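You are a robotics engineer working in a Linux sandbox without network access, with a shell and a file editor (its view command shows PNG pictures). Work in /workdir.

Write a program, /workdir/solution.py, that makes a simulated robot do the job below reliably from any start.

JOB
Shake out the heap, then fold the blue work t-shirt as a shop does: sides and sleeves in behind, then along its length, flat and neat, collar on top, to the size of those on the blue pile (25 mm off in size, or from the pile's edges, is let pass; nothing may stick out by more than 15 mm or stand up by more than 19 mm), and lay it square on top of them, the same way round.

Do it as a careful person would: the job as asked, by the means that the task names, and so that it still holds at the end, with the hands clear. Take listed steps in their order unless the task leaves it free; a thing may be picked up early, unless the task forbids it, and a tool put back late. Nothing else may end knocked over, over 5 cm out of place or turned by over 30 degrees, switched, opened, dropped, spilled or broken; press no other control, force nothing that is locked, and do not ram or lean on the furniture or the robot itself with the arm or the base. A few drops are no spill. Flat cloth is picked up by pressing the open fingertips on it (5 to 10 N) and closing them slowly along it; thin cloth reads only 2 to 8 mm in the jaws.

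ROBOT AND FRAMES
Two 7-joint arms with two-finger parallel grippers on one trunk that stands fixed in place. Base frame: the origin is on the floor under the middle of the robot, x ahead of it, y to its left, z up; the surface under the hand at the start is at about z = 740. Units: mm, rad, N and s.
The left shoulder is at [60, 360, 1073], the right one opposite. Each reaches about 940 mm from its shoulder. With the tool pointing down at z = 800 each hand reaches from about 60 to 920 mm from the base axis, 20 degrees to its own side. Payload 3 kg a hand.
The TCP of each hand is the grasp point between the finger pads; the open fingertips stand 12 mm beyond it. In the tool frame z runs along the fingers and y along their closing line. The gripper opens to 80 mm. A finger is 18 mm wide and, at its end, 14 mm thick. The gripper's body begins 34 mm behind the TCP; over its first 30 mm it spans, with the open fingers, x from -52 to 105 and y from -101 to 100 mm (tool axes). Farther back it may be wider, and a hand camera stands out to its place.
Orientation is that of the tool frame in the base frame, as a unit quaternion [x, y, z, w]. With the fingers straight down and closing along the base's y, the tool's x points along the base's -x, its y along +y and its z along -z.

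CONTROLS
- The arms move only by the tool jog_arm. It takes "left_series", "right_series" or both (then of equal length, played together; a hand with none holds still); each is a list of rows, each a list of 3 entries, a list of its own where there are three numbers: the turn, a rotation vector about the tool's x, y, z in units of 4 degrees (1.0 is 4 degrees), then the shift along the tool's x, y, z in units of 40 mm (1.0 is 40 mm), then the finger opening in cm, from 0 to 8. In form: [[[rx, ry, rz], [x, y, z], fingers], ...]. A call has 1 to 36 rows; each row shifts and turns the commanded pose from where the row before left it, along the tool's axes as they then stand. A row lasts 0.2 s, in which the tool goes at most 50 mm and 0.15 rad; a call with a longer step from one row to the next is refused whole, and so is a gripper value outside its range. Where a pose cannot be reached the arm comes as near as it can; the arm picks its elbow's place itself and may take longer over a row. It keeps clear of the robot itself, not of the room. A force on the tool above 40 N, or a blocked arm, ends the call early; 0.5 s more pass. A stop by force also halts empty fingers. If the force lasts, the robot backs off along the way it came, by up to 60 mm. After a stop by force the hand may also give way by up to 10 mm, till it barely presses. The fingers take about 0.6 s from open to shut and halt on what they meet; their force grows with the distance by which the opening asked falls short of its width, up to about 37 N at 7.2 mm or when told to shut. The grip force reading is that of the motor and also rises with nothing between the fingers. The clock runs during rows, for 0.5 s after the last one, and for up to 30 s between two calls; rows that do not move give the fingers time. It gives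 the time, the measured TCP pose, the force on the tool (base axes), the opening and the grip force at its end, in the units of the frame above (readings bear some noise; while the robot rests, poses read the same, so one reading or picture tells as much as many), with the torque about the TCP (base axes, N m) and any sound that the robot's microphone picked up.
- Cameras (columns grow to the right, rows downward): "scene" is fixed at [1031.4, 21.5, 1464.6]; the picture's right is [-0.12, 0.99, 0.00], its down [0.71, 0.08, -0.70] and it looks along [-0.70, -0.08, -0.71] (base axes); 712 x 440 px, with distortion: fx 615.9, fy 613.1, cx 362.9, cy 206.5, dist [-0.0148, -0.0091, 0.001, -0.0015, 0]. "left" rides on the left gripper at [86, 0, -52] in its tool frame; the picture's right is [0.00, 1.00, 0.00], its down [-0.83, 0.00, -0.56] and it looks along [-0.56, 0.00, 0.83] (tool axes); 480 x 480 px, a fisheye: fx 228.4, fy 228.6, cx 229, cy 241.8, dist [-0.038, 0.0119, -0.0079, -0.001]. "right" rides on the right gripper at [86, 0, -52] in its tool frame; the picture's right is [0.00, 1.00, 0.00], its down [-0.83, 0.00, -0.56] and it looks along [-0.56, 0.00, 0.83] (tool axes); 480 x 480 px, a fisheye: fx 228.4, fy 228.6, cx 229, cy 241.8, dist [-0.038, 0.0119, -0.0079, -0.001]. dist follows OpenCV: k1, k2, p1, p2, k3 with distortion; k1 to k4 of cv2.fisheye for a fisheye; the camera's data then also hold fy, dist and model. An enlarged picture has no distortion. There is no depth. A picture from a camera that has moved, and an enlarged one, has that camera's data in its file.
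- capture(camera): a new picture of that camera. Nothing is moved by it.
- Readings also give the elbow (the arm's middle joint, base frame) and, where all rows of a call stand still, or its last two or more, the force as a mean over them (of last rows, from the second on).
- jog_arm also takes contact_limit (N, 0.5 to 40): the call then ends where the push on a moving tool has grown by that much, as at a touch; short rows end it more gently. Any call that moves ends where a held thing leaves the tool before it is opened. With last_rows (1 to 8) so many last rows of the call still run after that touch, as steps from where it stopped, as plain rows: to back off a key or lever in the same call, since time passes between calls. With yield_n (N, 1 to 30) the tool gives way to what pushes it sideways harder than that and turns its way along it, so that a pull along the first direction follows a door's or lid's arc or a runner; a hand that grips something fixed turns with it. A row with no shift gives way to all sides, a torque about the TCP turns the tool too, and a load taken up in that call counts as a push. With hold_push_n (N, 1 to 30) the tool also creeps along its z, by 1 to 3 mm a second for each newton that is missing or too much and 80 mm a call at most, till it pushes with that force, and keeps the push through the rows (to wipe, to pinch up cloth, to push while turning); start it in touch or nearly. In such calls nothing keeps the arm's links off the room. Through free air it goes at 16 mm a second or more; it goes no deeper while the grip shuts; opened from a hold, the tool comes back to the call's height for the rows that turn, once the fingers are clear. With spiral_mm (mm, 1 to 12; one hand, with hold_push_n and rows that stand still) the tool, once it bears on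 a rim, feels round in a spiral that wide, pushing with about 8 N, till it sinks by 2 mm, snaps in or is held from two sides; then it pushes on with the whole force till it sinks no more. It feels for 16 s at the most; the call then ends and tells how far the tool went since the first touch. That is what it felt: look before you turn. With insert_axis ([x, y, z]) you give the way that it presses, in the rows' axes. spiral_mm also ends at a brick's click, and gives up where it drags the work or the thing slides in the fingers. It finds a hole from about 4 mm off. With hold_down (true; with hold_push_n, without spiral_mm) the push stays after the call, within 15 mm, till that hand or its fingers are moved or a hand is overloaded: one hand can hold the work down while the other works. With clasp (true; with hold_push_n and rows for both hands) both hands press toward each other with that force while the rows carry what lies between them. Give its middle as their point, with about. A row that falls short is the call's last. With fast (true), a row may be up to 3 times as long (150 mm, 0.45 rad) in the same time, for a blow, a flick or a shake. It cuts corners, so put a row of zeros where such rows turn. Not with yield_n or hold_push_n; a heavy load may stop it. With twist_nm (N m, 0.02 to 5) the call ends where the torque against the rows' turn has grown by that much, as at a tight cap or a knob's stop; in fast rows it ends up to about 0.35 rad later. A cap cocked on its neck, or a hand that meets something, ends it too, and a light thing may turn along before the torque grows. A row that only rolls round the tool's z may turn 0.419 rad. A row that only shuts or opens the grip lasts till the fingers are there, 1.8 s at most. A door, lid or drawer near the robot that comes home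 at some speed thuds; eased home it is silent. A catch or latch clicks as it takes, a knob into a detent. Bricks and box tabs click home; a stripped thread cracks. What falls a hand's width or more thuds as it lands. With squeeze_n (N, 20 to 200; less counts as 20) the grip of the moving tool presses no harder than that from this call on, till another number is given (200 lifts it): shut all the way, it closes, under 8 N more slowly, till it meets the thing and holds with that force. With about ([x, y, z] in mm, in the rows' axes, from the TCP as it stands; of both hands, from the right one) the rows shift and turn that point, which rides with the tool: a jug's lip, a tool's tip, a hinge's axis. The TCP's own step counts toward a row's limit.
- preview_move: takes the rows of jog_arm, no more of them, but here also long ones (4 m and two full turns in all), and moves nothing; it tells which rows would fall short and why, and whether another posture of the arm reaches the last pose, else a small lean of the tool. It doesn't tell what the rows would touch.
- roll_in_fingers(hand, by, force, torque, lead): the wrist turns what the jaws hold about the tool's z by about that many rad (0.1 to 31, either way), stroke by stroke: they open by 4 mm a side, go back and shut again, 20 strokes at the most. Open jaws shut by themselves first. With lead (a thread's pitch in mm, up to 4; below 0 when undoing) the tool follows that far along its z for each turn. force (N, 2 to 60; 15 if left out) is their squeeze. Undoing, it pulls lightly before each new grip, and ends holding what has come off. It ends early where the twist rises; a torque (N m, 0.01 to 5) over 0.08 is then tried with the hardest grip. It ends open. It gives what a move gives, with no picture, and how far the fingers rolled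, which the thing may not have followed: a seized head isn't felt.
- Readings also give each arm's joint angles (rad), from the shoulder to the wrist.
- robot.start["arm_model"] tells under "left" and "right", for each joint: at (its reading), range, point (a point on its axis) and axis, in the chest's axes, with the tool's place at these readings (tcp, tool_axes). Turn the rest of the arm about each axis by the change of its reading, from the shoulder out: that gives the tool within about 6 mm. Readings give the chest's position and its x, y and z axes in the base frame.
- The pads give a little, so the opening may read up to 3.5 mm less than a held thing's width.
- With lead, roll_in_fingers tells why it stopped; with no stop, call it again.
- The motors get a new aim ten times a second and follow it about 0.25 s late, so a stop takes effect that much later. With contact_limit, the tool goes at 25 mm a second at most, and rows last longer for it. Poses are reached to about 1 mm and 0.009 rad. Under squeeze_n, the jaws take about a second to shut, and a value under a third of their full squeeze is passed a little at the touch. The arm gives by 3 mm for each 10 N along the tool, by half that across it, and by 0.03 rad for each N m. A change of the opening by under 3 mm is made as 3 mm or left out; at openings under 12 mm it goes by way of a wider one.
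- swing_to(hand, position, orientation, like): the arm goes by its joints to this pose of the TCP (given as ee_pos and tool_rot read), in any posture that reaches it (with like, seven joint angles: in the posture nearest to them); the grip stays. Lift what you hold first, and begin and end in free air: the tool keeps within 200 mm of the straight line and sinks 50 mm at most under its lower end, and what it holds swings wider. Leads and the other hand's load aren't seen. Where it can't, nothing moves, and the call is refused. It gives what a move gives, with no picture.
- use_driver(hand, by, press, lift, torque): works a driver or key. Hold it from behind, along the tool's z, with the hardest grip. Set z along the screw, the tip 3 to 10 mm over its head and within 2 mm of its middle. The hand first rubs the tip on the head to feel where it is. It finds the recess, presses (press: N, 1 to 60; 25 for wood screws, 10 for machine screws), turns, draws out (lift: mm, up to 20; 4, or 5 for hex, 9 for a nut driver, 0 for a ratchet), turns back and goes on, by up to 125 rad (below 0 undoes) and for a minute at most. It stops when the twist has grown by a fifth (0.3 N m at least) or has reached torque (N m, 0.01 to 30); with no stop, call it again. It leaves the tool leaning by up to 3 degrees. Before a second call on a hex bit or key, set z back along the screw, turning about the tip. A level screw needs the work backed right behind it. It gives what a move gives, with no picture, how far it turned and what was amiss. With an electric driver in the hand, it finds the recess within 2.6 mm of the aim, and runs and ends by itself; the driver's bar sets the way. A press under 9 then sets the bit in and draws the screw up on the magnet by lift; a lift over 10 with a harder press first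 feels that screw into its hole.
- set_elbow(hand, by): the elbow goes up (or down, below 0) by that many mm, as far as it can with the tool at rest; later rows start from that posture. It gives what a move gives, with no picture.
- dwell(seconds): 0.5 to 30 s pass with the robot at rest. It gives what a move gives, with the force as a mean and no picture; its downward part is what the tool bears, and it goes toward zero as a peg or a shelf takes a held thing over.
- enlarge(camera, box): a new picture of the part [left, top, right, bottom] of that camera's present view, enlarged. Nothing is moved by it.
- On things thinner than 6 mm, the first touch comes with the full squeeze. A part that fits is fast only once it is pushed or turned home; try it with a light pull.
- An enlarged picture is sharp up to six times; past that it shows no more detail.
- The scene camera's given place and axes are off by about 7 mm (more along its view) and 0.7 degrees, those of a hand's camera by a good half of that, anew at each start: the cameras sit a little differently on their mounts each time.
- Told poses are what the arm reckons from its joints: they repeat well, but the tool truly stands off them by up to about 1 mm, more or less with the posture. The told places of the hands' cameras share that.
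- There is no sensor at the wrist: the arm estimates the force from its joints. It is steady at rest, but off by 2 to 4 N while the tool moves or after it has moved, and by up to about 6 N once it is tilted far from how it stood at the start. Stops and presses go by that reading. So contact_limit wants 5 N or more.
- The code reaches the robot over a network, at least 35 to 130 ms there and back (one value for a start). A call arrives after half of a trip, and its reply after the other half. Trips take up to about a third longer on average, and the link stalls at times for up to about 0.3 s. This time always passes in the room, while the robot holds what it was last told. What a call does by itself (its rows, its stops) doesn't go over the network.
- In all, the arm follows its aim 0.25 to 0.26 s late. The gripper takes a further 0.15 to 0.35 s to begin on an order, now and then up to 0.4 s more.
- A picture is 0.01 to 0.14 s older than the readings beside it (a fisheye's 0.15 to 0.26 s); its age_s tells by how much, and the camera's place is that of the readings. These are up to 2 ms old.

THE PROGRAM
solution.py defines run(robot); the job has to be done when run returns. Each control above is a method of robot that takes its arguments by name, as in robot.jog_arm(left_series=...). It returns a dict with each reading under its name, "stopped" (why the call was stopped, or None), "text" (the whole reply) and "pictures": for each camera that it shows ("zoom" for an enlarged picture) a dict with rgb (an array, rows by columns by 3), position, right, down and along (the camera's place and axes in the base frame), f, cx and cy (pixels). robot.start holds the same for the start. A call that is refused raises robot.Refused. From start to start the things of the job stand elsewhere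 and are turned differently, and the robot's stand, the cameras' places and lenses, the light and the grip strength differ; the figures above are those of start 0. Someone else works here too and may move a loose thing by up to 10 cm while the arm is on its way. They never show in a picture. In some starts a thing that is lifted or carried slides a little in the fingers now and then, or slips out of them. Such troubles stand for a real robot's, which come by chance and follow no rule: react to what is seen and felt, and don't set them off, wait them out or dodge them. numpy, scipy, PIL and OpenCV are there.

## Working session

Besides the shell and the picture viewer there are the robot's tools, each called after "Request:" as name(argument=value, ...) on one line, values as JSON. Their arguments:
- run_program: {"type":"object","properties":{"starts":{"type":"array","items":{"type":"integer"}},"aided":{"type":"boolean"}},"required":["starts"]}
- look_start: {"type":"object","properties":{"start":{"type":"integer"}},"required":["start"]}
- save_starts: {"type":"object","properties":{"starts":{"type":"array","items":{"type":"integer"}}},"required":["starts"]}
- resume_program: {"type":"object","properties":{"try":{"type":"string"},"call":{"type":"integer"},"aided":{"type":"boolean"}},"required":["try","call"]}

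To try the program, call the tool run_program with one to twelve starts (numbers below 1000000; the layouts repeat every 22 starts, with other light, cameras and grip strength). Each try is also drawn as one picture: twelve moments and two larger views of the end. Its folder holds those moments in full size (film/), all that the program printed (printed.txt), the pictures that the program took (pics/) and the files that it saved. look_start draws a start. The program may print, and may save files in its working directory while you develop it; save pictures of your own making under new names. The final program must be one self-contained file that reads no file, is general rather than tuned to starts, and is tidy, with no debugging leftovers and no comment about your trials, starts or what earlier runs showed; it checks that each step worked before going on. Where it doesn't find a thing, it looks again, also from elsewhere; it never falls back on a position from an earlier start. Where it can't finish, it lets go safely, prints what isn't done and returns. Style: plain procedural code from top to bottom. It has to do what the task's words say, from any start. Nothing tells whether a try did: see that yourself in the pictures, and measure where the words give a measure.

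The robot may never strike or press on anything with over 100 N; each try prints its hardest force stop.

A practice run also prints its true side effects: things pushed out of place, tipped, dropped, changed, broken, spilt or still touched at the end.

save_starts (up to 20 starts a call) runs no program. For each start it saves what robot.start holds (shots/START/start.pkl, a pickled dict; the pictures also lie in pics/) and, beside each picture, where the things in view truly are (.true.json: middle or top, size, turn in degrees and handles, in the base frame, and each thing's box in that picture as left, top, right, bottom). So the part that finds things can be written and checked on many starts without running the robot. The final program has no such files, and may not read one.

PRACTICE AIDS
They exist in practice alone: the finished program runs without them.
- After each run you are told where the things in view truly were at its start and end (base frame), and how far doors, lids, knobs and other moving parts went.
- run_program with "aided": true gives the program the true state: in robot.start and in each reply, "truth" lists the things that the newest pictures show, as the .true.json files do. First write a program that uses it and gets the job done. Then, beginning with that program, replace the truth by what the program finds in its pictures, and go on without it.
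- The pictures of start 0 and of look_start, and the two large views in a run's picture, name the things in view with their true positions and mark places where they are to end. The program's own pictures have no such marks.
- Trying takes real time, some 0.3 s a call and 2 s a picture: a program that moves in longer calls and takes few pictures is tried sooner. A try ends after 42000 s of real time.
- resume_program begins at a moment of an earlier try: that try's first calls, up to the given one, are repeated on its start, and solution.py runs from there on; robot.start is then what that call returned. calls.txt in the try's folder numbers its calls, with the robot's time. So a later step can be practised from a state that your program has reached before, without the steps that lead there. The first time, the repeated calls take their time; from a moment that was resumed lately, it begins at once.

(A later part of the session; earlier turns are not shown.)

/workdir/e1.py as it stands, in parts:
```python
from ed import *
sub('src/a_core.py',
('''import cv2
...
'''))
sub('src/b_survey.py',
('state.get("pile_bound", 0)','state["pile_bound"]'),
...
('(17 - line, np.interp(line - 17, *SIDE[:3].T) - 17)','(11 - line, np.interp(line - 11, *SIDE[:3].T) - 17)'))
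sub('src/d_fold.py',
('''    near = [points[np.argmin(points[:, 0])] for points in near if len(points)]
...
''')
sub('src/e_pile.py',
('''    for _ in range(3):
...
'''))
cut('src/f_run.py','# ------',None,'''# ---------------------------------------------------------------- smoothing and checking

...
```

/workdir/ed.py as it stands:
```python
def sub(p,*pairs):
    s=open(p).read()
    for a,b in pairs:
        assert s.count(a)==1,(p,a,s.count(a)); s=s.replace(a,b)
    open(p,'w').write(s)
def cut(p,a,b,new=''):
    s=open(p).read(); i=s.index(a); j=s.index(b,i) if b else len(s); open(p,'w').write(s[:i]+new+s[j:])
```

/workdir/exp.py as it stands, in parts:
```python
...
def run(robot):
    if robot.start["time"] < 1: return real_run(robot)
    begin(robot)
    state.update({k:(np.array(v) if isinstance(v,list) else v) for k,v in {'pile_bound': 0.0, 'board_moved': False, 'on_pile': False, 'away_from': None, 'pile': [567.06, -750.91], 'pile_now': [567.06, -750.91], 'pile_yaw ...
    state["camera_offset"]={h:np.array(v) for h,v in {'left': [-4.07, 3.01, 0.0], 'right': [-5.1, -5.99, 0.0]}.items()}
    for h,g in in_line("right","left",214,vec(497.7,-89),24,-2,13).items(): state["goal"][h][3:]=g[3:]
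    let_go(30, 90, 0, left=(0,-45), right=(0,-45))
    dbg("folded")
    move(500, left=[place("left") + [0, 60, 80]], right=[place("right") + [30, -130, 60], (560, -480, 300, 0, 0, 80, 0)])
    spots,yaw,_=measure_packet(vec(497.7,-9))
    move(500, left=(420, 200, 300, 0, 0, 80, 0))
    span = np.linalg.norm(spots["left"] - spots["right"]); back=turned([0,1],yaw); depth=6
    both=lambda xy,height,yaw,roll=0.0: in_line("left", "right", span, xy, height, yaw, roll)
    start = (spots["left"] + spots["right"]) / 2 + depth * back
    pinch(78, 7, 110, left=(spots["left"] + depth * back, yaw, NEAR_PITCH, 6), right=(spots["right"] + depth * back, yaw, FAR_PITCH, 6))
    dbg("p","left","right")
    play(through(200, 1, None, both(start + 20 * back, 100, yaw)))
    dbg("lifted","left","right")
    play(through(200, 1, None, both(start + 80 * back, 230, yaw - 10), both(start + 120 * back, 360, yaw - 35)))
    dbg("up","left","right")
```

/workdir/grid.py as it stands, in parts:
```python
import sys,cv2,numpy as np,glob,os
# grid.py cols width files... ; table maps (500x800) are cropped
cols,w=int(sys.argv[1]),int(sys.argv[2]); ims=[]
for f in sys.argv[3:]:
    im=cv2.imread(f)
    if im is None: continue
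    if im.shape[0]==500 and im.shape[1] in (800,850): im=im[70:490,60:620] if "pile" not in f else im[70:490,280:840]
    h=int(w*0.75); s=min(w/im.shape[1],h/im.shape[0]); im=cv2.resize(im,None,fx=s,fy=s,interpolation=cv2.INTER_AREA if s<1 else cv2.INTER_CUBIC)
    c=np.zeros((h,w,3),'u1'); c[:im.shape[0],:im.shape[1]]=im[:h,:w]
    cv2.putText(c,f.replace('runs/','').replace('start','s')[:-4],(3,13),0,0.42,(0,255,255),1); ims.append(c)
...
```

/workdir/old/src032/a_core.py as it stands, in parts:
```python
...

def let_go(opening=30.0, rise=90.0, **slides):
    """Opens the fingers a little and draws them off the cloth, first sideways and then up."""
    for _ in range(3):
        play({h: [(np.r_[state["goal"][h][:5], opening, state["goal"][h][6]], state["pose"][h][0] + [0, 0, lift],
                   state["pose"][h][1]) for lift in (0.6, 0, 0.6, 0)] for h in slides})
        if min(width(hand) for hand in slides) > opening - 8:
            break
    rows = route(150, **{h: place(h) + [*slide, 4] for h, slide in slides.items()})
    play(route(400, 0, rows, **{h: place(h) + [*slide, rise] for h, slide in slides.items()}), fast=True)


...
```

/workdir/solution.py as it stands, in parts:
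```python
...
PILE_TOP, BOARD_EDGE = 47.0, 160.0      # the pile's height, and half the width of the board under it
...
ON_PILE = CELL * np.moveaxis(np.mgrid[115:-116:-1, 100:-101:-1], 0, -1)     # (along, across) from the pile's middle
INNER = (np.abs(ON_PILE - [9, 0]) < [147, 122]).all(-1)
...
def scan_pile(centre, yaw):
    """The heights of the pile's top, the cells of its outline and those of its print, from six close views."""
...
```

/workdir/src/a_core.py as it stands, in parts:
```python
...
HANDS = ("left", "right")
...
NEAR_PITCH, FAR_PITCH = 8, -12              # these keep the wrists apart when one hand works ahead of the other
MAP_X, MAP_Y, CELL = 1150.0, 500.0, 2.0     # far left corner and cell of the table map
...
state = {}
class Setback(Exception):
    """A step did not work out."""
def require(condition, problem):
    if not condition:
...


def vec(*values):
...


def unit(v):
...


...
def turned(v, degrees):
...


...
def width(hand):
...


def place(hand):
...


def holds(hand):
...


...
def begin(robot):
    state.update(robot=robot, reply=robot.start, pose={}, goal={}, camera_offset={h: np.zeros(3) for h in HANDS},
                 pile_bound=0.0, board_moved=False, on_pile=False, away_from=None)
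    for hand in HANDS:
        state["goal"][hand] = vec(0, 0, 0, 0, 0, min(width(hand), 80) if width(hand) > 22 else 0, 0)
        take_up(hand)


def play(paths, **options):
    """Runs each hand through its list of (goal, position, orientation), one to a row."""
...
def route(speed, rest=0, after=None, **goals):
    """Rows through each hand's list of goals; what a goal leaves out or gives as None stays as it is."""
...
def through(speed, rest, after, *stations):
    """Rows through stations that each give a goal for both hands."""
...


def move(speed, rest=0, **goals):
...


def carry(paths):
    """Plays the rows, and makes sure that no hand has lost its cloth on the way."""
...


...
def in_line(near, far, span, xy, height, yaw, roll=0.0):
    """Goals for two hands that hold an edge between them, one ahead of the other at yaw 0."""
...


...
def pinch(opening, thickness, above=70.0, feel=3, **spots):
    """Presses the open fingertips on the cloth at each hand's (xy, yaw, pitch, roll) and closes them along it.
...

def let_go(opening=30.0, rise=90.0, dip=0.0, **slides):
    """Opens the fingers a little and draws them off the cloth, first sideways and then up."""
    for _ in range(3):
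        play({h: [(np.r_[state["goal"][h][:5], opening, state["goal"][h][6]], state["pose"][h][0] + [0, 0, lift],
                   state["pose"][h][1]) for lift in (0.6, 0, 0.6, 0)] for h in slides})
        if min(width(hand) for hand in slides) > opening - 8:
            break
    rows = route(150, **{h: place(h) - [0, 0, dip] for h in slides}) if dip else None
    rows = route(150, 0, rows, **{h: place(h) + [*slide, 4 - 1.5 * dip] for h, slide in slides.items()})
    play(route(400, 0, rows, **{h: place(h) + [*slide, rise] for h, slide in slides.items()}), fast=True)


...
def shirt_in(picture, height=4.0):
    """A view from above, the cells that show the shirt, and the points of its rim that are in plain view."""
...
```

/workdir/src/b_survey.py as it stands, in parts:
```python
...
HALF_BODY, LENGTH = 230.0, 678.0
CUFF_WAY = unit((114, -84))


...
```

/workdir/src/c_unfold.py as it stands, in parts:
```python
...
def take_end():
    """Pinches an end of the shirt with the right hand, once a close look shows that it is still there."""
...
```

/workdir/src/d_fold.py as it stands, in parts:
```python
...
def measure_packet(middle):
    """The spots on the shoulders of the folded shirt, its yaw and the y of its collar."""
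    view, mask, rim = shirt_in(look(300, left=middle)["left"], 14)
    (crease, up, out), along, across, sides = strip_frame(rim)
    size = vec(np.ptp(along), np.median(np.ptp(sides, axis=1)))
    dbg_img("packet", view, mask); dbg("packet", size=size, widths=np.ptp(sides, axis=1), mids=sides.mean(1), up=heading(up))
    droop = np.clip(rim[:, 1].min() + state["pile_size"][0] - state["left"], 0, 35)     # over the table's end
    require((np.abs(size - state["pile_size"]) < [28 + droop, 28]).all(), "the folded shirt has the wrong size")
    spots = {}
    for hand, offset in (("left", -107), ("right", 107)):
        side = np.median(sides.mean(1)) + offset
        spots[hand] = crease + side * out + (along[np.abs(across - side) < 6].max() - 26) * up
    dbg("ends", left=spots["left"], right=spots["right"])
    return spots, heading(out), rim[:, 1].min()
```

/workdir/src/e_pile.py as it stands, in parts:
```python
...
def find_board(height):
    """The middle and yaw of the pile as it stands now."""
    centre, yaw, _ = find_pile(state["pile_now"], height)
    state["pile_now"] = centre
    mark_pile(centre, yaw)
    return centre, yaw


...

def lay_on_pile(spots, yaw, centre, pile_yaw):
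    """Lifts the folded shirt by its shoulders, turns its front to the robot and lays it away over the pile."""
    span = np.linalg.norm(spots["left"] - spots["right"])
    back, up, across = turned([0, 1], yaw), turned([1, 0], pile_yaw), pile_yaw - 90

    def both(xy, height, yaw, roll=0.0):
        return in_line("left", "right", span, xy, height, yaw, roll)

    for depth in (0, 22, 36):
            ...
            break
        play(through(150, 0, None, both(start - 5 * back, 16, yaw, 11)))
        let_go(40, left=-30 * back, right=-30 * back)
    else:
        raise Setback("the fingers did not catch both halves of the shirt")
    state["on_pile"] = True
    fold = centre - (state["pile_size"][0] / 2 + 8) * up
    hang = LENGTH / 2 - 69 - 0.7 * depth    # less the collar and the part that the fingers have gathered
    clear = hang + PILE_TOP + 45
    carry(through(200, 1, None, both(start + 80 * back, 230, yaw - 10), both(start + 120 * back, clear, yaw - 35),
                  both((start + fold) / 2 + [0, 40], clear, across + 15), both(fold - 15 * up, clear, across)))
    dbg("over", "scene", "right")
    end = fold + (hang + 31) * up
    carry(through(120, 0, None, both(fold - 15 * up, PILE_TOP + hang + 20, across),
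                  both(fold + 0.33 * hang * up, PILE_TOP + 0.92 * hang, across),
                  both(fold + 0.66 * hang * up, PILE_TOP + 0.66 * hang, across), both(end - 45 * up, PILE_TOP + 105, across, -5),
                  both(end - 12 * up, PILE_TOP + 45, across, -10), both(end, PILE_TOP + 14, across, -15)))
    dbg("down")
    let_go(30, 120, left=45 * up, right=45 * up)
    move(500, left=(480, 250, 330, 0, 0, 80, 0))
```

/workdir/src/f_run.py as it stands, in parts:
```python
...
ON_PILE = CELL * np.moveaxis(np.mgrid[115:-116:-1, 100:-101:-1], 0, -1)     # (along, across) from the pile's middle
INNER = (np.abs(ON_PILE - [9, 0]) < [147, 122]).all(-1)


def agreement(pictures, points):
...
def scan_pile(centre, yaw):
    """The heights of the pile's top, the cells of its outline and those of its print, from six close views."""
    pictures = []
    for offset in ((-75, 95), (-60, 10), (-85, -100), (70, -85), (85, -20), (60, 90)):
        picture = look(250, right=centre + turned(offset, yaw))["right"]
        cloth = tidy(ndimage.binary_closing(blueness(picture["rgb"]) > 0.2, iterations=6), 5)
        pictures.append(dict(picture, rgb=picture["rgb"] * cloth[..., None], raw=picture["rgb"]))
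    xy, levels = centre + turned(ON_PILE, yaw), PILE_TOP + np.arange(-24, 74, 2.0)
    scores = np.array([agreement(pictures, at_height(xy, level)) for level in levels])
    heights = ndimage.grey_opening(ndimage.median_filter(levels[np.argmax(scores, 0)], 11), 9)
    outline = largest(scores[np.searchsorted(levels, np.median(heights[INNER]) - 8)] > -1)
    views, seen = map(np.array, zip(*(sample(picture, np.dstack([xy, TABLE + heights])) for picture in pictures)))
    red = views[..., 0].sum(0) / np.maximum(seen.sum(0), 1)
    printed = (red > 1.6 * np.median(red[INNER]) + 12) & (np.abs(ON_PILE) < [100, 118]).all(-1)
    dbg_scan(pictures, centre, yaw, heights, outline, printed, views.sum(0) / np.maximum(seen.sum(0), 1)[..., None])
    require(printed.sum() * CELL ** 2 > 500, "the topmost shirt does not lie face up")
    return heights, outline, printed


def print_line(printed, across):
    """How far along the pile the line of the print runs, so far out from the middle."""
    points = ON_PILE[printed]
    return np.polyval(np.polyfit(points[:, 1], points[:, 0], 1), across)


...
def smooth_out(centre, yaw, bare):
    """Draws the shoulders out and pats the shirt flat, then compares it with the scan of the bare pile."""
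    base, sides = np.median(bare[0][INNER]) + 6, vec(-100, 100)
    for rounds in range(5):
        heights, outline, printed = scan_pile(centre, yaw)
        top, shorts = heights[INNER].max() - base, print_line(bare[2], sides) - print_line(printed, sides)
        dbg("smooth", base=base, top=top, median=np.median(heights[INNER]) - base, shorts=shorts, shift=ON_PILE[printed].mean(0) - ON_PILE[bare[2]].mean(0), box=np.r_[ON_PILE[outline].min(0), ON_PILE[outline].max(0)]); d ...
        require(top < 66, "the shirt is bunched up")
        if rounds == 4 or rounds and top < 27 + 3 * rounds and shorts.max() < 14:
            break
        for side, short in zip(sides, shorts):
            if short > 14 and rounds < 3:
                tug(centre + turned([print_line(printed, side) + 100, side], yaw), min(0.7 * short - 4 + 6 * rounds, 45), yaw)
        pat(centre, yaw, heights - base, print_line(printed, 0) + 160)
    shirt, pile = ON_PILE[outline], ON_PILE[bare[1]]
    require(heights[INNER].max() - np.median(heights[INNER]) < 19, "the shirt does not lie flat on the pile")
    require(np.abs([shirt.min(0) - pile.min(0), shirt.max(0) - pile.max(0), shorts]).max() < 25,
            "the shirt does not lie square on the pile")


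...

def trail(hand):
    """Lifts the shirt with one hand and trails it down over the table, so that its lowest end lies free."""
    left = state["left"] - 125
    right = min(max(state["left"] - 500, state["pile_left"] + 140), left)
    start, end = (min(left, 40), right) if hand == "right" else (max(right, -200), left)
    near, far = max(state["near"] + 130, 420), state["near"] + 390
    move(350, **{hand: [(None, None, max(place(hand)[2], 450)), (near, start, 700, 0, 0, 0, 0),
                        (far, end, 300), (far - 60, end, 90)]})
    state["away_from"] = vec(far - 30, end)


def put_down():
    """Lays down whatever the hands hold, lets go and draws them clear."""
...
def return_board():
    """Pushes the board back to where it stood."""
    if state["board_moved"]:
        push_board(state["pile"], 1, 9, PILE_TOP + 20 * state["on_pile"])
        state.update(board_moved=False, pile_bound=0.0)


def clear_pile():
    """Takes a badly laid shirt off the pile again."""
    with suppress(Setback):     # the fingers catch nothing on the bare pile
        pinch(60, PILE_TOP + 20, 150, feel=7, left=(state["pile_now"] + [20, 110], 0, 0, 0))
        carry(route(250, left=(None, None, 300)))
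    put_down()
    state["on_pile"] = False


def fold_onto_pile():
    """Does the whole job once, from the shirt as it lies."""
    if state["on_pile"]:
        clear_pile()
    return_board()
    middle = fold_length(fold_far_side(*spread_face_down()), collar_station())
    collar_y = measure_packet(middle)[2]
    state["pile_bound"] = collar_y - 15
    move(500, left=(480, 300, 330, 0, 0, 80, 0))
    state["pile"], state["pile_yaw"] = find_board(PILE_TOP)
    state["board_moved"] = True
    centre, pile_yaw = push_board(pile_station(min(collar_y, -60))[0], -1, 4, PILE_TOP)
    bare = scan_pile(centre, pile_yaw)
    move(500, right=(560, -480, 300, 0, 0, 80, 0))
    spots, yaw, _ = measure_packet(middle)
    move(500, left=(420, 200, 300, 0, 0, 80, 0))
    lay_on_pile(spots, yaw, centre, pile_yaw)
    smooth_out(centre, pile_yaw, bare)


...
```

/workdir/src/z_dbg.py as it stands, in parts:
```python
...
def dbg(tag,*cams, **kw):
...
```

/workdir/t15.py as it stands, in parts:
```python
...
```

View /workdir/m.png

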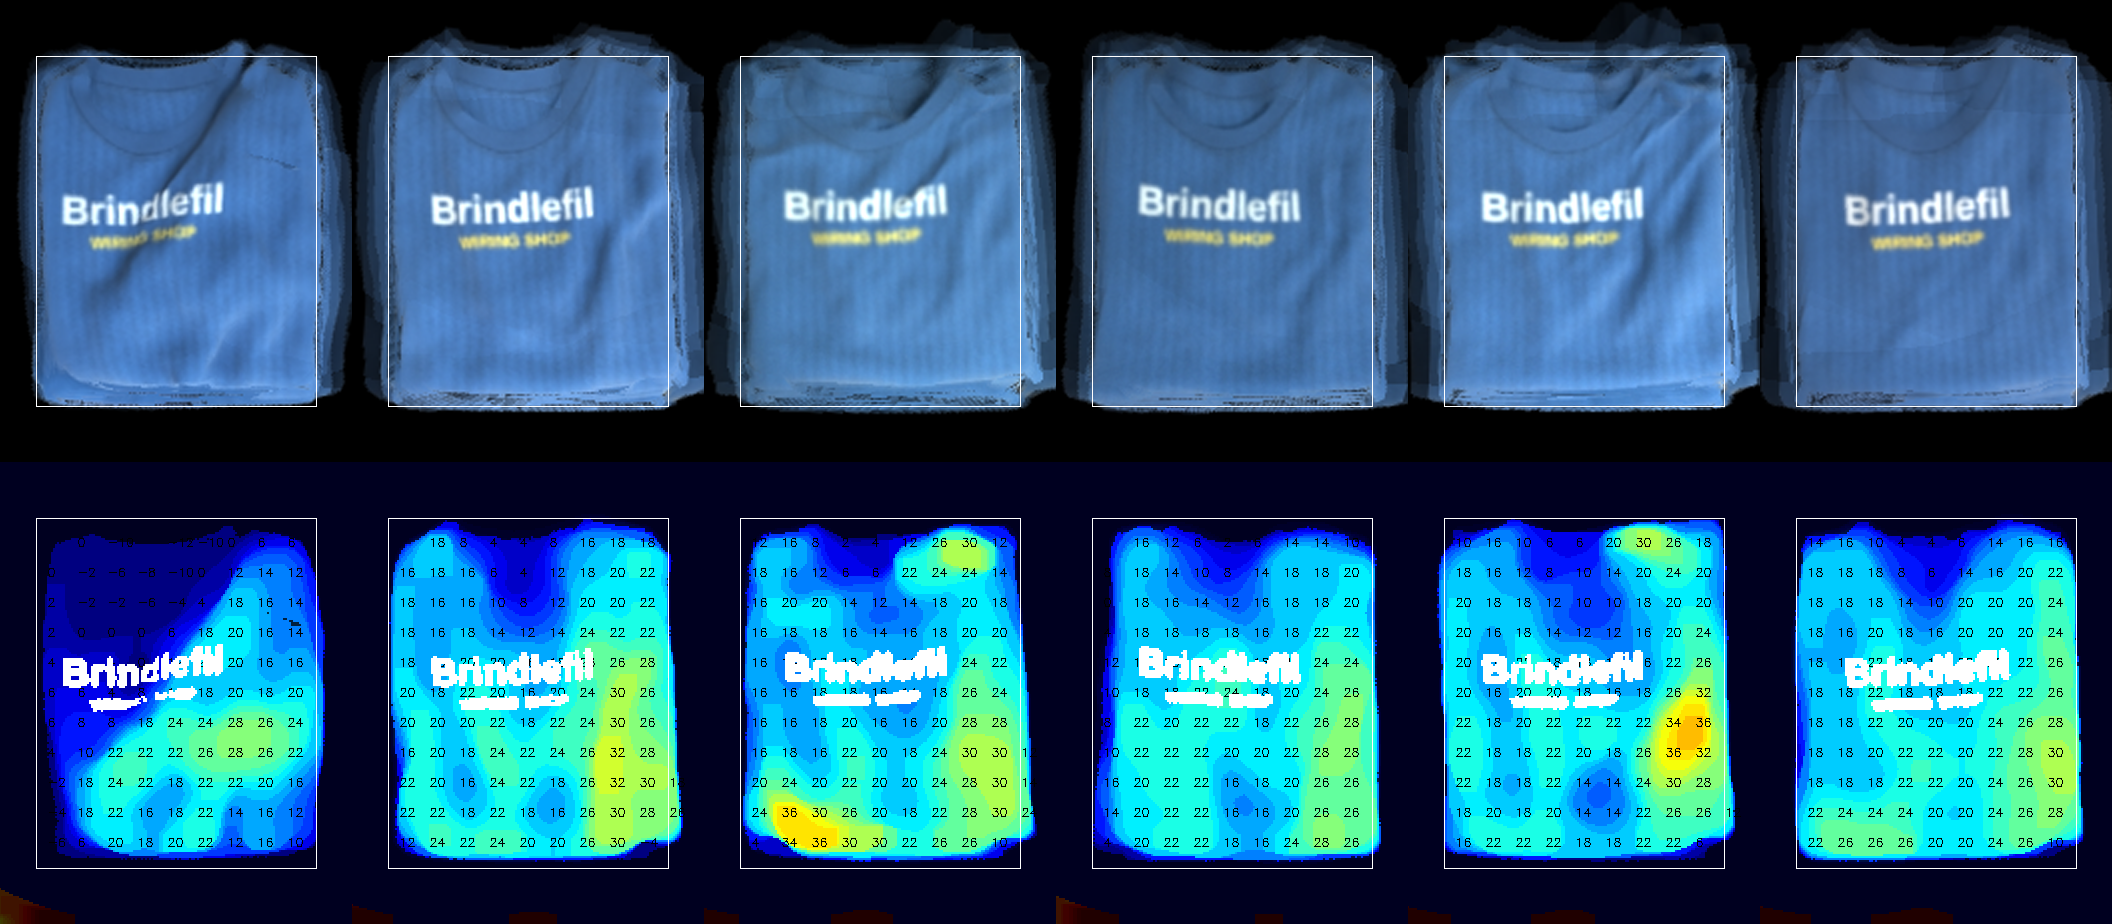

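```bash
cd /workdir && cat t11.py && cat > t17.py <<'E'
import sys,glob,pickle,numpy as np
from multiprocessing import Pool
exec(open('solution.py').read())
def one(f):
    global look,dbg_scan
    P,c,T,yaw=pickle.load(open(f,'rb')); it=iter(P)
    look=lambda *a,**k:{"right":(lambda p:dict(p,rgb=p["raw"]))(next(it))}; dbg_scan=lambda *a:0
    try: h,o,p=scan_pile(c,yaw)
    except Exception as e: return f"{f} {e}"
    h=h-PILE_TOP; S=(np.abs(ON_PILE[...,0])<120)&(np.abs(np.abs(ON_PILE[...,1])-88)<22)
    return f"{f[5:]:32s} max {h[INNER].max():3.0f} med {np.median(h[INNER]):3.0f} side10 {np.percentile(h[S],10):3.0f} side5 {np.percentile(h[S],5):3.0f} print {p.sum()*4}"
if __name__=="__main__":
    F=[]
    for d in sorted(sum((glob.glob(f'runs/{p}_start*') for p in sys.argv[1:]),[])):
        v=sorted(glob.glob(d+'/views_pile*.pkl')); F+=v[:1]+v[1:][-1:]
    with Pool(4) as p: R=p.map(one,F)
    for a,b in zip(R[::2],R[1::2]): print(a,'|',b[25:])
E
time python3 t17.py 029 030 032
```

```text
import os,sys; exec(open('solution.py').read()); ims=[]; root=os.getcwd(); os.chdir('/tmp/x')
for f in sys.argv[1:]:
    V=pickle.load(open(root+'/'+f,'rb')); P=[dict(p,rgb=p.get('raw',p['rgb'])) for p in V[0]]; it=iter(P+[dict(P[0],position=P[0]['position']+[9000,0,0])])
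    look=lambda *a,**k:{'right':next(it)}; state['reply']={}
    T=[x for x in V[2] or [] if 'folded' in x['name']]; yaw=V[3] if len(V)>3 else T[0]['yaw']+90
    h,o,p=scan_pile(V[1],yaw)
    if f.endswith('pile1.pkl'): base=np.median(h[INNER])+6
    print(f[5:],'base',base,'top',h[INNER].max()-base,'open',ndimage.grey_opening(h,9)[INNER].max()-base,'true',[x['top_z']-787 for x in V[2] or [] if 'top_z' in x],'med',np.median(h[INNER])-base,ON_PILE[o].min(0),ON_PILE[o].max(0),ON_PILE[p].mean(0).round(),print_line(p,vec(-100,100)).round(),p.sum()*4, turned(np.array(T[0]['centre'][:2])-V[1],-yaw).round() if T else ''); ims.append(cv2.imread(f"scan{DBG['s']}.png"))
cv2.imwrite(root+'/m.png',np.hstack(ims))
029_start12/views_pile1.pkl      max  -2 med  -6 side10  -8 side5  -8 print 6256 | kl      max  26 med  16 side10  16 side5  16 print 5064
029_start13/views_pile1.pkl      max   2 med   0 side10  -2 side5  -2 print 6228 | kl      max  32 med  24 side10  24 side5  22 print 4720
029_start21/views_pile1.pkl      max  -4 med  -8 side10 -10 side5 -10 print 6336 | kl      max  28 med  20 side10  16 side5  14 print 4892
029_start4/views_pile1.pkl       max -12 med -18 side10 -18 side5 -18 print 6248 | l       max  16 med   8 side10   8 side5   8 print 4900
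030_start1/views_pile1.pkl       max  -6 med -10 side10 -12 side5 -12 print 6160 | l       max  42 med  14 side10   2 side5   0 print 4704
030_start2/views_pile1.pkl       max   2 med  -2 side10  -4 side5  -4 print 6168 | l       max  34 med  22 side10  22 side5  20 print 4340
030_start3/views_pile1.pkl       max   2 med  -4 side10  -4 side5  -6 print 6252 | l       max  32 med  20 side10  18 side5  18 print 5008
030_start6/views_pile1.pkl       max  -2 med  -4 side10  -6 side5  -6 print 6196 | l       max  30 med  20 side10  18 side5  18 print 4564
030_start7/views_pile1.pkl       max  26 med -16 side10 -18 side5 -20 print 6200 | l       max  18 med  10 side10   8 side5   8 print 4628
030_start9/views_pile1.pkl       max   0 med  -6 side10  -8 side5  -8 print 6204 | l       max  28 med  18 side10  14 side5  14 print 4852
032_start10/views_pile1.pkl      max -12 med -18 side10 -20 side5 -20 print 6252 | kl      max  28 med  14 side10   0 side5  -2 print 4072
032_start11/views_pile1.pkl      max   0 med  -6 side10  -8 side5  -8 print 6168 | kl      max  32 med  20 side10  16 side5  16 print 4580
032_start14/views_pile1.pkl      max  44 med  -8 side10  -8 side5  -8 print 6196 | kl      max  36 med  18 side10  16 side5  14 print 4892
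032_start16/views_pile1.pkl      max  48 med  -6 side10  -8 side5 -10 print 6284 | kl      max  28 med  20 side10  18 side5  18 print 4940
032_start17/views_pile1.pkl      max  34 med  -6 side10  -6 side5  -8 print 6240 | kl      max  38 med  18 side10  16 side5  16 print 4672
032_start18/views_pile1.pkl      max   0 med  -4 side10  -6 side5  -6 print 6156 | kl      max  30 med  20 side10  18 side5  16 print 5068
real	0m19.726s
user	0m37.385s
sys	0m0.819s
```

```bash
cd /workdir && python3 grid.py 5 400 runs/030_start7/scan1.png runs/032_start14/scan1.png runs/032_start16/scan1.png runs/032_start17/scan1.png runs/032_start18/scan1.png
```

```text
(no output)
```

View /workdir/m.png

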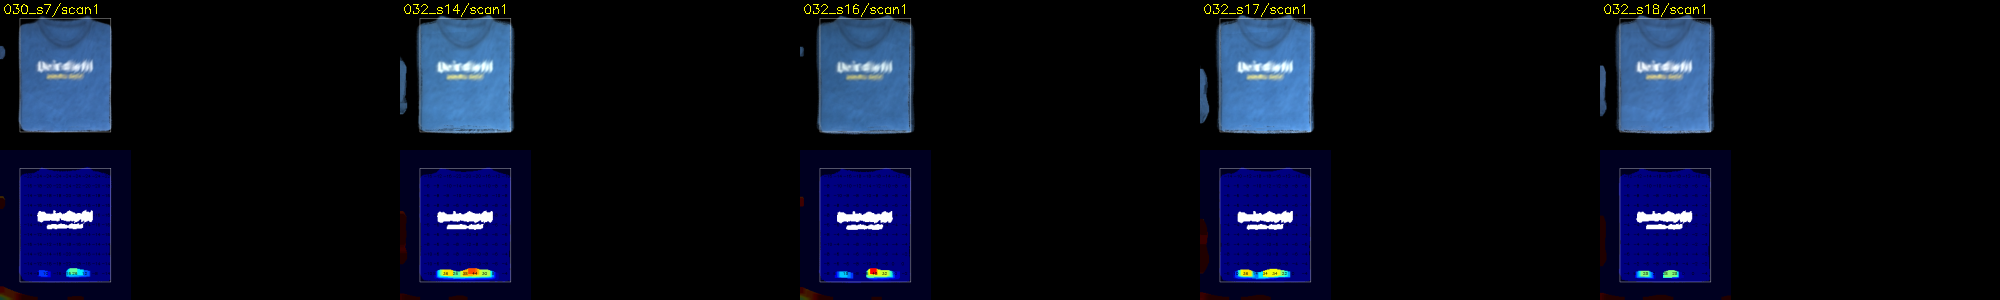

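```bash
cd /workdir && sed -n '/now test clearing/,$p' runs/031_start1/log.txt | sed 's/ q=[^|]*//g' | cut -c1-250 | head -12
```

```text
[!! now test clearing] t=329.4 wall=2096 own [[540, -298, 815], [560, -454, 812], [493, -377, 813], [409, -247, 775]] neck [403, -553, 767] top 842.0 open 0.27
   jog t=332.7 rows=12 | l [503, -274, 820] err=[4, 1, -2] 0.5deg F=[3, -1, -1] w=59.5
   jog t=341.9 rows=0 | l [503, -276, 803] err=[1, -2, -16] 0.8deg F=[0, -2, 8] w=7.1
[pinched] t=341.9 wall=2207 own [[535, -296, 816], [560, -453, 812], [494, -376, 813], [409, -247, 775]] neck [403, -552, 767] top 842.0 open 0.27
   jog t=343.2 rows=5 | l [504, -276, 968] err=[0, 0, -84] 4.3deg F=[-1, 0, -2] w=0.0
   jog t=346.4 rows=4 | l [503, -276, 968] err=[0, 0, 0] 0.1deg F=[-1, 1, -1] w=60.1| r [450, -700, 1085] err=[-1, -1, 0] 0.0deg F=[-1, 0, 1] w=60.1
   jog t=348.2 rows=2 | l [504, -276, 1027] err=[0, 0, -1] 0.2deg F=[0, -1, -1] w=60.1| r [451, -699, 1144] err=[0, -1, -1] 0.0deg F=[-1, 0, 0] w=60.1
   jog t=350.7 rows=3 | r [450, -700, 1082] err=[0, 0, 0] 0.3deg F=[-1, -1, 2] w=80.0
   jog t=353.5 rows=10 | l [450, 480, 1082] err=[0, 0, 0] 0.2deg F=[1, 1, -1] w=80.0
   jog t=355.3 rows=6 | r [553, -385, 1090] err=[1, 0, 1] 0.4deg F=[-2, -1, 1] w=80.0
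[pile] t=355.3 wall=2233 centre=[453.6, -397.0] yaw=2.5 size=[393.9, 308.0] true=[([481, -393, 777], 2.0), ([497, -381, 757], 1.0), ([488, -384, 744], 2.0)] own [[528, -299, 810], [561, -452, 812], [495, -375, 812], [409, -247, 775]] neck [403, -552,
   jog t=359.7 rows=0 | r [445, -207, 909] err=[0, 0, 0] 0.0deg F=[0, 0, 1] w=80.0
```

```bash
cd /workdir && python3 - <<'E'
from ed import *
sub('src/a_core.py',
('def let_go(opening=30.0, rise=90.0, dip=0.0, **slides):','def let_go(opening=30.0, rise=90.0, **slides):'),
("""    rows = route(150, **{h: place(h) - [0, 0, dip] for h in slides}) if dip else None
    rows = route(150, 0, rows, **{h: place(h) + [*slide, 4 - 1.5 * dip] for h, slide in slides.items()})
""","""    rows = route(150, **{h: place(h) + [*slide, 4] for h, slide in slides.items()})
"""),
("pile_bound=0.0, board_moved=False, on_pile=False, away_from=None)","pile_bound=0.0, board_moved=False, on_pile=False, away_from=None)"))
sub('src/b_survey.py',("CUFF_WAY = unit((114, -84))\n",""))
sub('src/d_fold.py',
(".max() - 26) * up",".max() - 32) * up"),
("""    view, mask, rim = shirt_in(look(300, left=middle)["left"], 14)
""","""    move(500, right=(560, -480, 300, 0, 0, 80, 0))
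    view, mask, rim = shirt_in(look(300, left=middle)["left"], 14)
"""),
("""right=[place("right") + [30, -130, 60], (560, -480, 300, 0, 0, 80, 0)])""","""right=place("right") + [30, -130, 60])"""),
("""left=[place("left") + [0, 60, 80]]""","""left=place("left") + [0, 60, 80]"""))
cut('src/e_pile.py','def lay_on_pile','    clear = hang','''def take_shoulders(middle):
    """Lifts the folded shirt by its shoulders together with the hem; gives where it was taken, the span and the yaw."""
    for roll in (10, 6, 4):     # the less roll, the sooner the finger over the hem bears on it
        spots, yaw, _ = measure_packet(middle)
        move(500, left=(420, 200, 300, 0, 0, 80, 0))
        pinch(78, 7, 110, left=(spots["left"], yaw, NEAR_PITCH, roll), right=(spots["right"], yaw, FAR_PITCH, roll))
        start, span = (spots["left"] + spots["right"]) / 2, np.linalg.norm(spots["left"] - spots["right"])
        back = turned([0, 1], yaw)
        play(through(200, 1, None, in_line("left", "right", span, start + 20 * back, 100, yaw)))
        dbg("lifted")
        if min(width(hand) for hand in HANDS) > 5.3:    # a shoulder alone is thinner
            return start, span, yaw
        play(through(150, 0, None, in_line("left", "right", span, start - 5 * back, 16, yaw, 11)))
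        let_go(40, left=-30 * back, right=-30 * back)
    raise Setback("the fingers did not catch both halves of the shirt")


def lay_on_pile(start, span, yaw, centre, pile_yaw):
    """Turns the front of the held shirt to the robot and lays it away over the pile."""
    back, up, across = turned([0, 1], yaw), turned([1, 0], pile_yaw), pile_yaw - 90

    def both(xy, height, yaw, roll=0.0):
        return in_line("left", "right", span, xy, height, yaw, roll)

    state["on_pile"] = True
    fold = centre + turned([-state["pile_size"][0] / 2 - 8, 2], pile_yaw)
    hang = LENGTH / 2 - 76      # less the collar and the part that the fingers have gathered
''')
sub('src/e_pile.py',("(hang + 31)","(hang + 34)"),('dbg("over", "scene", "right")','dbg("over")'),
("""    state["pile_now"] = centre
""","""    state.update(pile_now=centre, yaw_now=yaw)
"""))
sub('src/f_run.py',
("""    require(printed.sum() * CELL ** 2 > 500, "the topmost shirt does not lie face up")
""",""),
("""    points = ON_PILE[printed]
""","""    points = ON_PILE[printed]
    require(len(points) * CELL ** 2 > 500, "the topmost shirt does not lie face up")
"""),
("""< [147, 122]).all(-1)
""","""< [147, 122]).all(-1)
FLANKS = (np.abs(np.abs(ON_PILE) - [0, 88]) < [120, 22]).all(-1)
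"""),
("""    require(heights[INNER].max() - np.median(heights[INNER]) < 19, "the shirt does not lie flat on the pile")
""","""    require(heights[INNER].max() - np.median(heights[INNER]) < 19, "the shirt does not lie flat on the pile")
    require(np.percentile(heights[FLANKS], 10) > np.median(heights[INNER]) - 9, "the shirt's lower half has slipped")
"""),
("""    right = min(max(state["left"] - 500, state["pile_left"] + 140), left)
""","""    right = left if state["board_moved"] else max(state["left"] - 500, state["pile_left"] + 140)
"""),
("""    if state["on_pile"]:
        clear_pile()
    return_board()
""","""    if state["board_moved"]:
        clear_pile()
        return_board()
"""),
("""    bare = scan_pile(centre, pile_yaw)
    move(500, right=(560, -480, 300, 0, 0, 80, 0))
    spots, yaw, _ = measure_packet(middle)
    move(500, left=(420, 200, 300, 0, 0, 80, 0))
    lay_on_pile(spots, yaw, centre, pile_yaw)
    smooth_out(centre, pile_yaw, bare)
""","""    state["bare"] = scan_pile(centre, pile_yaw)
    lay_on_pile(*take_shoulders(middle), centre, pile_yaw)
    smooth_out(centre, pile_yaw, state["bare"])
"""),
("""                trail(hand)
                state["on_pile"] = False
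""","""                trail(hand)
"""),
("""    move(350, **{hand: [(None, None, max(place(hand)[2], 450)), (near, start, 700, 0, 0, 0, 0),
                        (far, end, 300), (far - 60, end, 90)]})
    state["away_from"] = vec(far - 30, end)
""","""    carry(route(350, **{hand: [(None, None, max(place(hand)[2], 450)), (near, start, 700, 0, 0, 0, 0),
                               (far, end, 300), (far - 60, end, 90)]}))
    state.update(away_from=vec(far - 30, end), on_pile=False)
"""))
cut('src/f_run.py','def clear_pile','def fold_onto_pile','''def clear_pile():
    """Takes the shirt from on or beside the pile and lays it well clear of the board."""
    if state["on_pile"]:
        centre, yaw = state["pile_now"], state["yaw_now"]
        heights = scan_pile(centre, yaw)[0] - np.median(state["bare"][0][INNER])
        heights[(np.abs(ON_PILE) > [100, 85]).any(-1)] = 0
        dbg("!! clearing", top=heights.max())
        if heights.max() > 12:
            spot = centre + turned(ON_PILE.reshape(-1, 2)[np.argmax(heights)], yaw)
            pinch(70, PILE_TOP + heights.max() / 2, 150, feel=7, right=(spot, yaw, 0, 0))
    if not holds("right"):
        take_end()
    trail("right")
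    put_down()


''')
E
: > exp.py; ./build.sh; python3 t15.py 2>&1 | tail -3; cat t12.py | head -40
```

```text
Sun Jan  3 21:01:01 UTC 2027
36 True 39.00000000000003 0.16148135148151818
27 True 39.63032298631954 4.4475363873328816e-06
1 True 59.99979432220273 1.8230823603965827e-06
import os,sys; exec(open('solution.py').read()); from fake import Fake
os.chdir('/tmp/x'); open('log.txt','w')
for near,left,pile,yaw in ((384,174,(617,-716),6),(344,80,(547,-864),0),(242,236,(462,-665),0),(380,274,(622,-616),-8),(244,122,(462,-836),-4),(380,274,(608,-301),15),(344,80,(524,-453),13)):
    begin(Fake()); state.update(near=near,left=left,pile=vec(*pile),pile_now=vec(*pile),pile_yaw=yaw,pile_size=vec(350,274),breadth=280); mark_pile(state['pile'],yaw)
    print('==',near,left)
    park('left'); x=max(near+170,500); move(400,right=(x,left-690,470,80,0,0,0)); trail('right'); park('right')
    move(400,left=(x+60,left-45,600,-90,0,0,0)); trail('left'); park('left'); print(state['reply']['time'])
```

Request:
run_program(starts=[1,10,14,17,15,20,5,8,0,19], aided=true)

```text
start 1: the program ran to its end; ended at 370 s after 183 calls; force stops 0; side effects: none; picture: runs/037_start1/film.png
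truly, at the start (base frame, mm): blue work t-shirt middle [536.0, 62.0, 784.0], its own corners (two of the hem, then the upper outer ends) [[516.0, 155.0, 744.0], [557.0, 54.0, 742.0], [398.0, 125.0, 752.0], [588.0, 139.0, 741.0]], the middle of its top edge [519.0, -52.0, 744.0], 12% lying open
truly, at the end (base frame, mm): blue work t-shirt middle [469.0, -781.0, 798.0], its own corners (two of the hem, then the upper outer ends) [[632.0, -744.0, 794.0], [616.0, -852.0, 796.0], [527.0, -748.0, 795.0], [481.0, -839.0, 804.0]], the middle of its top edge [637.0, -785.0, 795.0], 27% lying open; folded blue t-shirt middle [477.0, -780.0, 777.0], turned -93.0 degrees; folded blue t-shirt middle [494.0, -781.0, 757.0], turned -96.0 degrees; shirt board middle [484.0, -776.0, 744.0], turned -95.0 degrees

start 10: the program ran to its end; ended at 382 s after 180 calls; force stops 0; side effects: none; picture: runs/037_start10/film.png
truly, at the start (base frame, mm): blue work t-shirt middle [624.0, 22.0, 784.0], its own corners (two of the hem, then the upper outer ends) [[612.0, 117.0, 744.0], [644.0, 12.0, 742.0], [493.0, 98.0, 752.0], [682.0, 93.0, 741.0]], the middle of its top edge [597.0, -90.0, 744.0], 12% lying open
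truly, at the end (base frame, mm): blue work t-shirt middle [578.0, -768.0, 798.0], its own corners (two of the hem, then the upper outer ends) [[718.0, -725.0, 795.0], [725.0, -810.0, 796.0], [631.0, -717.0, 798.0], [565.0, -803.0, 797.0]], the middle of its top edge [748.0, -754.0, 789.0], 26% lying open; folded blue t-shirt middle [582.0, -761.0, 777.0], turned -91.0 degrees; folded blue t-shirt middle [599.0, -758.0, 757.0], turned -93.0 degrees; shirt board middle [589.0, -757.0, 744.0], turned -92.0 degrees

start 14: the program ran to its end; ended at 338 s after 164 calls; force stops 0; side effects: none; picture: runs/037_start14/film.png
truly, at the start (base frame, mm): blue work t-shirt middle [524.0, 99.0, 784.0], its own corners (two of the hem, then the upper outer ends) [[522.0, 194.0, 744.0], [542.0, 87.0, 742.0], [402.0, 188.0, 752.0], [589.0, 163.0, 741.0]], the middle of its top edge [484.0, -10.0, 744.0], 12% lying open
truly, at the end (base frame, mm): blue work t-shirt middle [456.0, -668.0, 798.0], its own corners (two of the hem, then the upper outer ends) [[615.0, -619.0, 801.0], [620.0, -741.0, 797.0], [492.0, -623.0, 796.0], [471.0, -725.0, 801.0]], the middle of its top edge [620.0, -656.0, 805.0], 27% lying open; folded blue t-shirt middle [459.0, -663.0, 777.0], turned -90.0 degrees; folded blue t-shirt middle [476.0, -660.0, 757.0], turned -93.0 degrees; shirt board middle [465.0, -659.0, 744.0], turned -92.0 degrees

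start 17: the program ran to its end; ended at 375 s after 183 calls; force stops 0; side effects: none; picture: runs/037_start17/film.png
truly, at the start (base frame, mm): blue work t-shirt middle [535.0, 73.0, 784.0], its own corners (two of the hem, then the upper outer ends) [[506.0, 164.0, 744.0], [556.0, 67.0, 742.0], [392.0, 123.0, 752.0], [579.0, 153.0, 741.0]], the middle of its top edge [529.0, -42.0, 744.0], 12% lying open
truly, at the end (base frame, mm): blue work t-shirt middle [465.0, -735.0, 797.0], its own corners (two of the hem, then the upper outer ends) [[633.0, -712.0, 794.0], [624.0, -826.0, 798.0], [498.0, -689.0, 797.0], [491.0, -800.0, 801.0]], the middle of its top edge [630.0, -743.0, 795.0], 28% lying open; folded blue t-shirt middle [469.0, -736.0, 777.0], turned -96.0 degrees; folded blue t-shirt middle [485.0, -738.0, 757.0], turned -99.0 degrees; shirt board middle [475.0, -732.0, 744.0], turned -97.0 degrees

start 15: the program ran to its end; ended at 393 s after 184 calls; force stops 0; side effects: none; picture: runs/037_start15/film.png
truly, at the start (base frame, mm): blue work t-shirt middle [579.0, -17.0, 784.0], its own corners (two of the hem, then the upper outer ends) [[566.0, 77.0, 744.0], [599.0, -27.0, 742.0], [447.0, 57.0, 752.0], [636.0, 54.0, 741.0]], the middle of its top edge [552.0, -130.0, 744.0], 12% lying open
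truly, at the end (base frame, mm): blue work t-shirt middle [513.0, -851.0, 798.0], its own corners (two of the hem, then the upper outer ends) [[672.0, -826.0, 794.0], [668.0, -919.0, 799.0], [555.0, -825.0, 793.0], [498.0, -887.0, 797.0]], the middle of its top edge [682.0, -846.0, 797.0], 27% lying open; folded blue t-shirt middle [523.0, -848.0, 777.0], turned -90.0 degrees; folded blue t-shirt middle [540.0, -844.0, 757.0], turned -92.0 degrees; shirt board middle [529.0, -844.0, 744.0], turned -91.0 degrees

start 20: the program ran to its end; ended at 473 s after 227 calls; force stops 0; side effects: none; picture: runs/037_start20/film.png
truly, at the start (base frame, mm): blue work t-shirt middle [561.0, 98.0, 784.0], its own corners (two of the hem, then the upper outer ends) [[527.0, 187.0, 744.0], [583.0, 93.0, 742.0], [416.0, 140.0, 752.0], [601.0, 181.0, 741.0]], the middle of its top edge [561.0, -17.0, 744.0], 12% lying open
truly, at the end (base frame, mm): blue work t-shirt middle [507.0, -687.0, 798.0], its own corners (two of the hem, then the upper outer ends) [[652.0, -616.0, 797.0], [648.0, -769.0, 797.0], [528.0, -660.0, 792.0], [511.0, -726.0, 797.0]], the middle of its top edge [671.0, -654.0, 794.0], 28% lying open; folded blue t-shirt middle [521.0, -685.0, 777.0], turned -82.0 degrees; folded blue t-shirt middle [535.0, -671.0, 757.0], turned -85.0 degrees; shirt board middle [527.0, -680.0, 744.0], turned -83.0 degrees
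Setback: the shirt does not lie flat on the pile
Not done: the shirt does not lie neatly folded on the pile; the shirt does not lie flat on the pile

start 5: the program ran to its end; ended at 219 s after 81 calls; force stops 0; side effects: none; picture: runs/037_start5/film.png
truly, at the start (base frame, mm): blue work t-shirt middle [496.0, 8.0, 784.0], its own corners (two of the hem, then the upper outer ends) [[475.0, 101.0, 744.0], [517.0, 0.0, 742.0], [358.0, 71.0, 752.0], [547.0, 84.0, 741.0]], the middle of its top edge [479.0, -106.0, 744.0], 12% lying open
truly, at the end (base frame, mm): blue work t-shirt middle [518.0, -71.0, 765.0], its own corners (two of the hem, then the upper outer ends) [[488.0, 146.0, 761.0], [510.0, 110.0, 786.0], [414.0, -239.0, 807.0], [422.0, -285.0, 760.0]], the middle of its top edge [526.0, -227.0, 742.0], 26% lying open; folded blue t-shirt middle [465.0, -664.0, 777.0], turned -88.0 degrees; folded blue t-shirt middle [482.0, -658.0, 757.0], turned -91.0 degrees; shirt board middle [472.0, -660.0, 744.0], turned -90.0 degrees
Setback: the right hand did not get to where it was sent
Not done: the shirt does not lie neatly folded on the pile; the right hand did not get to where it was sent

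start 8: the program ran to its end; ended at 230 s after 103 calls; force stops 0; side effects: none; picture: runs/037_start8/film.png
truly, at the start (base frame, mm): blue work t-shirt middle [673.0, 89.0, 784.0], its own corners (two of the hem, then the upper outer ends) [[627.0, 173.0, 744.0], [695.0, 87.0, 742.0], [523.0, 111.0, 752.0], [701.0, 176.0, 741.0]], the middle of its top edge [689.0, -25.0, 744.0], 12% lying open
truly, at the end (base frame, mm): blue work t-shirt middle [654.0, -90.0, 766.0], its own corners (two of the hem, then the upper outer ends) [[658.0, 18.0, 745.0], [523.0, -47.0, 741.0], [569.0, 128.0, 758.0], [683.0, -205.0, 799.0]], the middle of its top edge [722.0, -93.0, 766.0], 25% lying open; folded blue t-shirt middle [624.0, -615.0, 777.0], turned -96.0 degrees; folded blue t-shirt middle [640.0, -617.0, 757.0], turned -99.0 degrees; shirt board middle [631.0, -612.0, 744.0], turned -98.0 degrees
Setback: the shirt did not come to lie open
Setback: no shoulder came to lie flat
Setback: the shirt was not taken by an end
Not done: the shirt does not lie neatly folded on the pile; the shirt was not taken by an end

start 0: the program ran to its end; ended at 332 s after 164 calls; force stops 0; side effects: none; picture: runs/037_start0/film.png
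truly, at the start (base frame, mm): blue work t-shirt middle [649.0, -9.0, 784.0], its own corners (two of the hem, then the upper outer ends) [[631.0, 84.0, 744.0], [669.0, -18.0, 742.0], [513.0, 58.0, 752.0], [702.0, 65.0, 741.0]], the middle of its top edge [628.0, -123.0, 744.0], 12% lying open
truly, at the end (base frame, mm): blue work t-shirt middle [614.0, -716.0, 798.0], its own corners (two of the hem, then the upper outer ends) [[771.0, -662.0, 794.0], [735.0, -780.0, 797.0], [648.0, -719.0, 792.0], [643.0, -779.0, 801.0]], the middle of its top edge [780.0, -695.0, 793.0], 27% lying open; folded blue t-shirt middle [626.0, -718.0, 777.0], turned -81.0 degrees; folded blue t-shirt middle [639.0, -703.0, 757.0], turned -83.0 degrees; shirt board middle [631.0, -714.0, 744.0], turned -82.0 degrees

start 19: the program ran to its end; ended at 331 s after 165 calls; force stops 0; side effects: none; picture: runs/037_start19/film.png
truly, at the start (base frame, mm): blue work t-shirt middle [543.0, -5.0, 784.0], its own corners (two of the hem, then the upper outer ends) [[504.0, 81.0, 744.0], [565.0, -9.0, 742.0], [396.0, 27.0, 752.0], [578.0, 80.0, 741.0]], the middle of its top edge [551.0, -121.0, 744.0], 12% lying open
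truly, at the end (base frame, mm): blue work t-shirt middle [455.0, -847.0, 798.0], its own corners (two of the hem, then the upper outer ends) [[606.0, -812.0, 799.0], [588.0, -925.0, 801.0], [511.0, -810.0, 795.0], [462.0, -903.0, 808.0]], the middle of its top edge [621.0, -860.0, 789.0], 27% lying open; folded blue t-shirt middle [473.0, -843.0, 777.0], turned -95.0 degrees; folded blue t-shirt middle [489.0, -846.0, 757.0], turned -97.0 degrees; shirt board middle [480.0, -840.0, 744.0], turned -96.0 degrees
```

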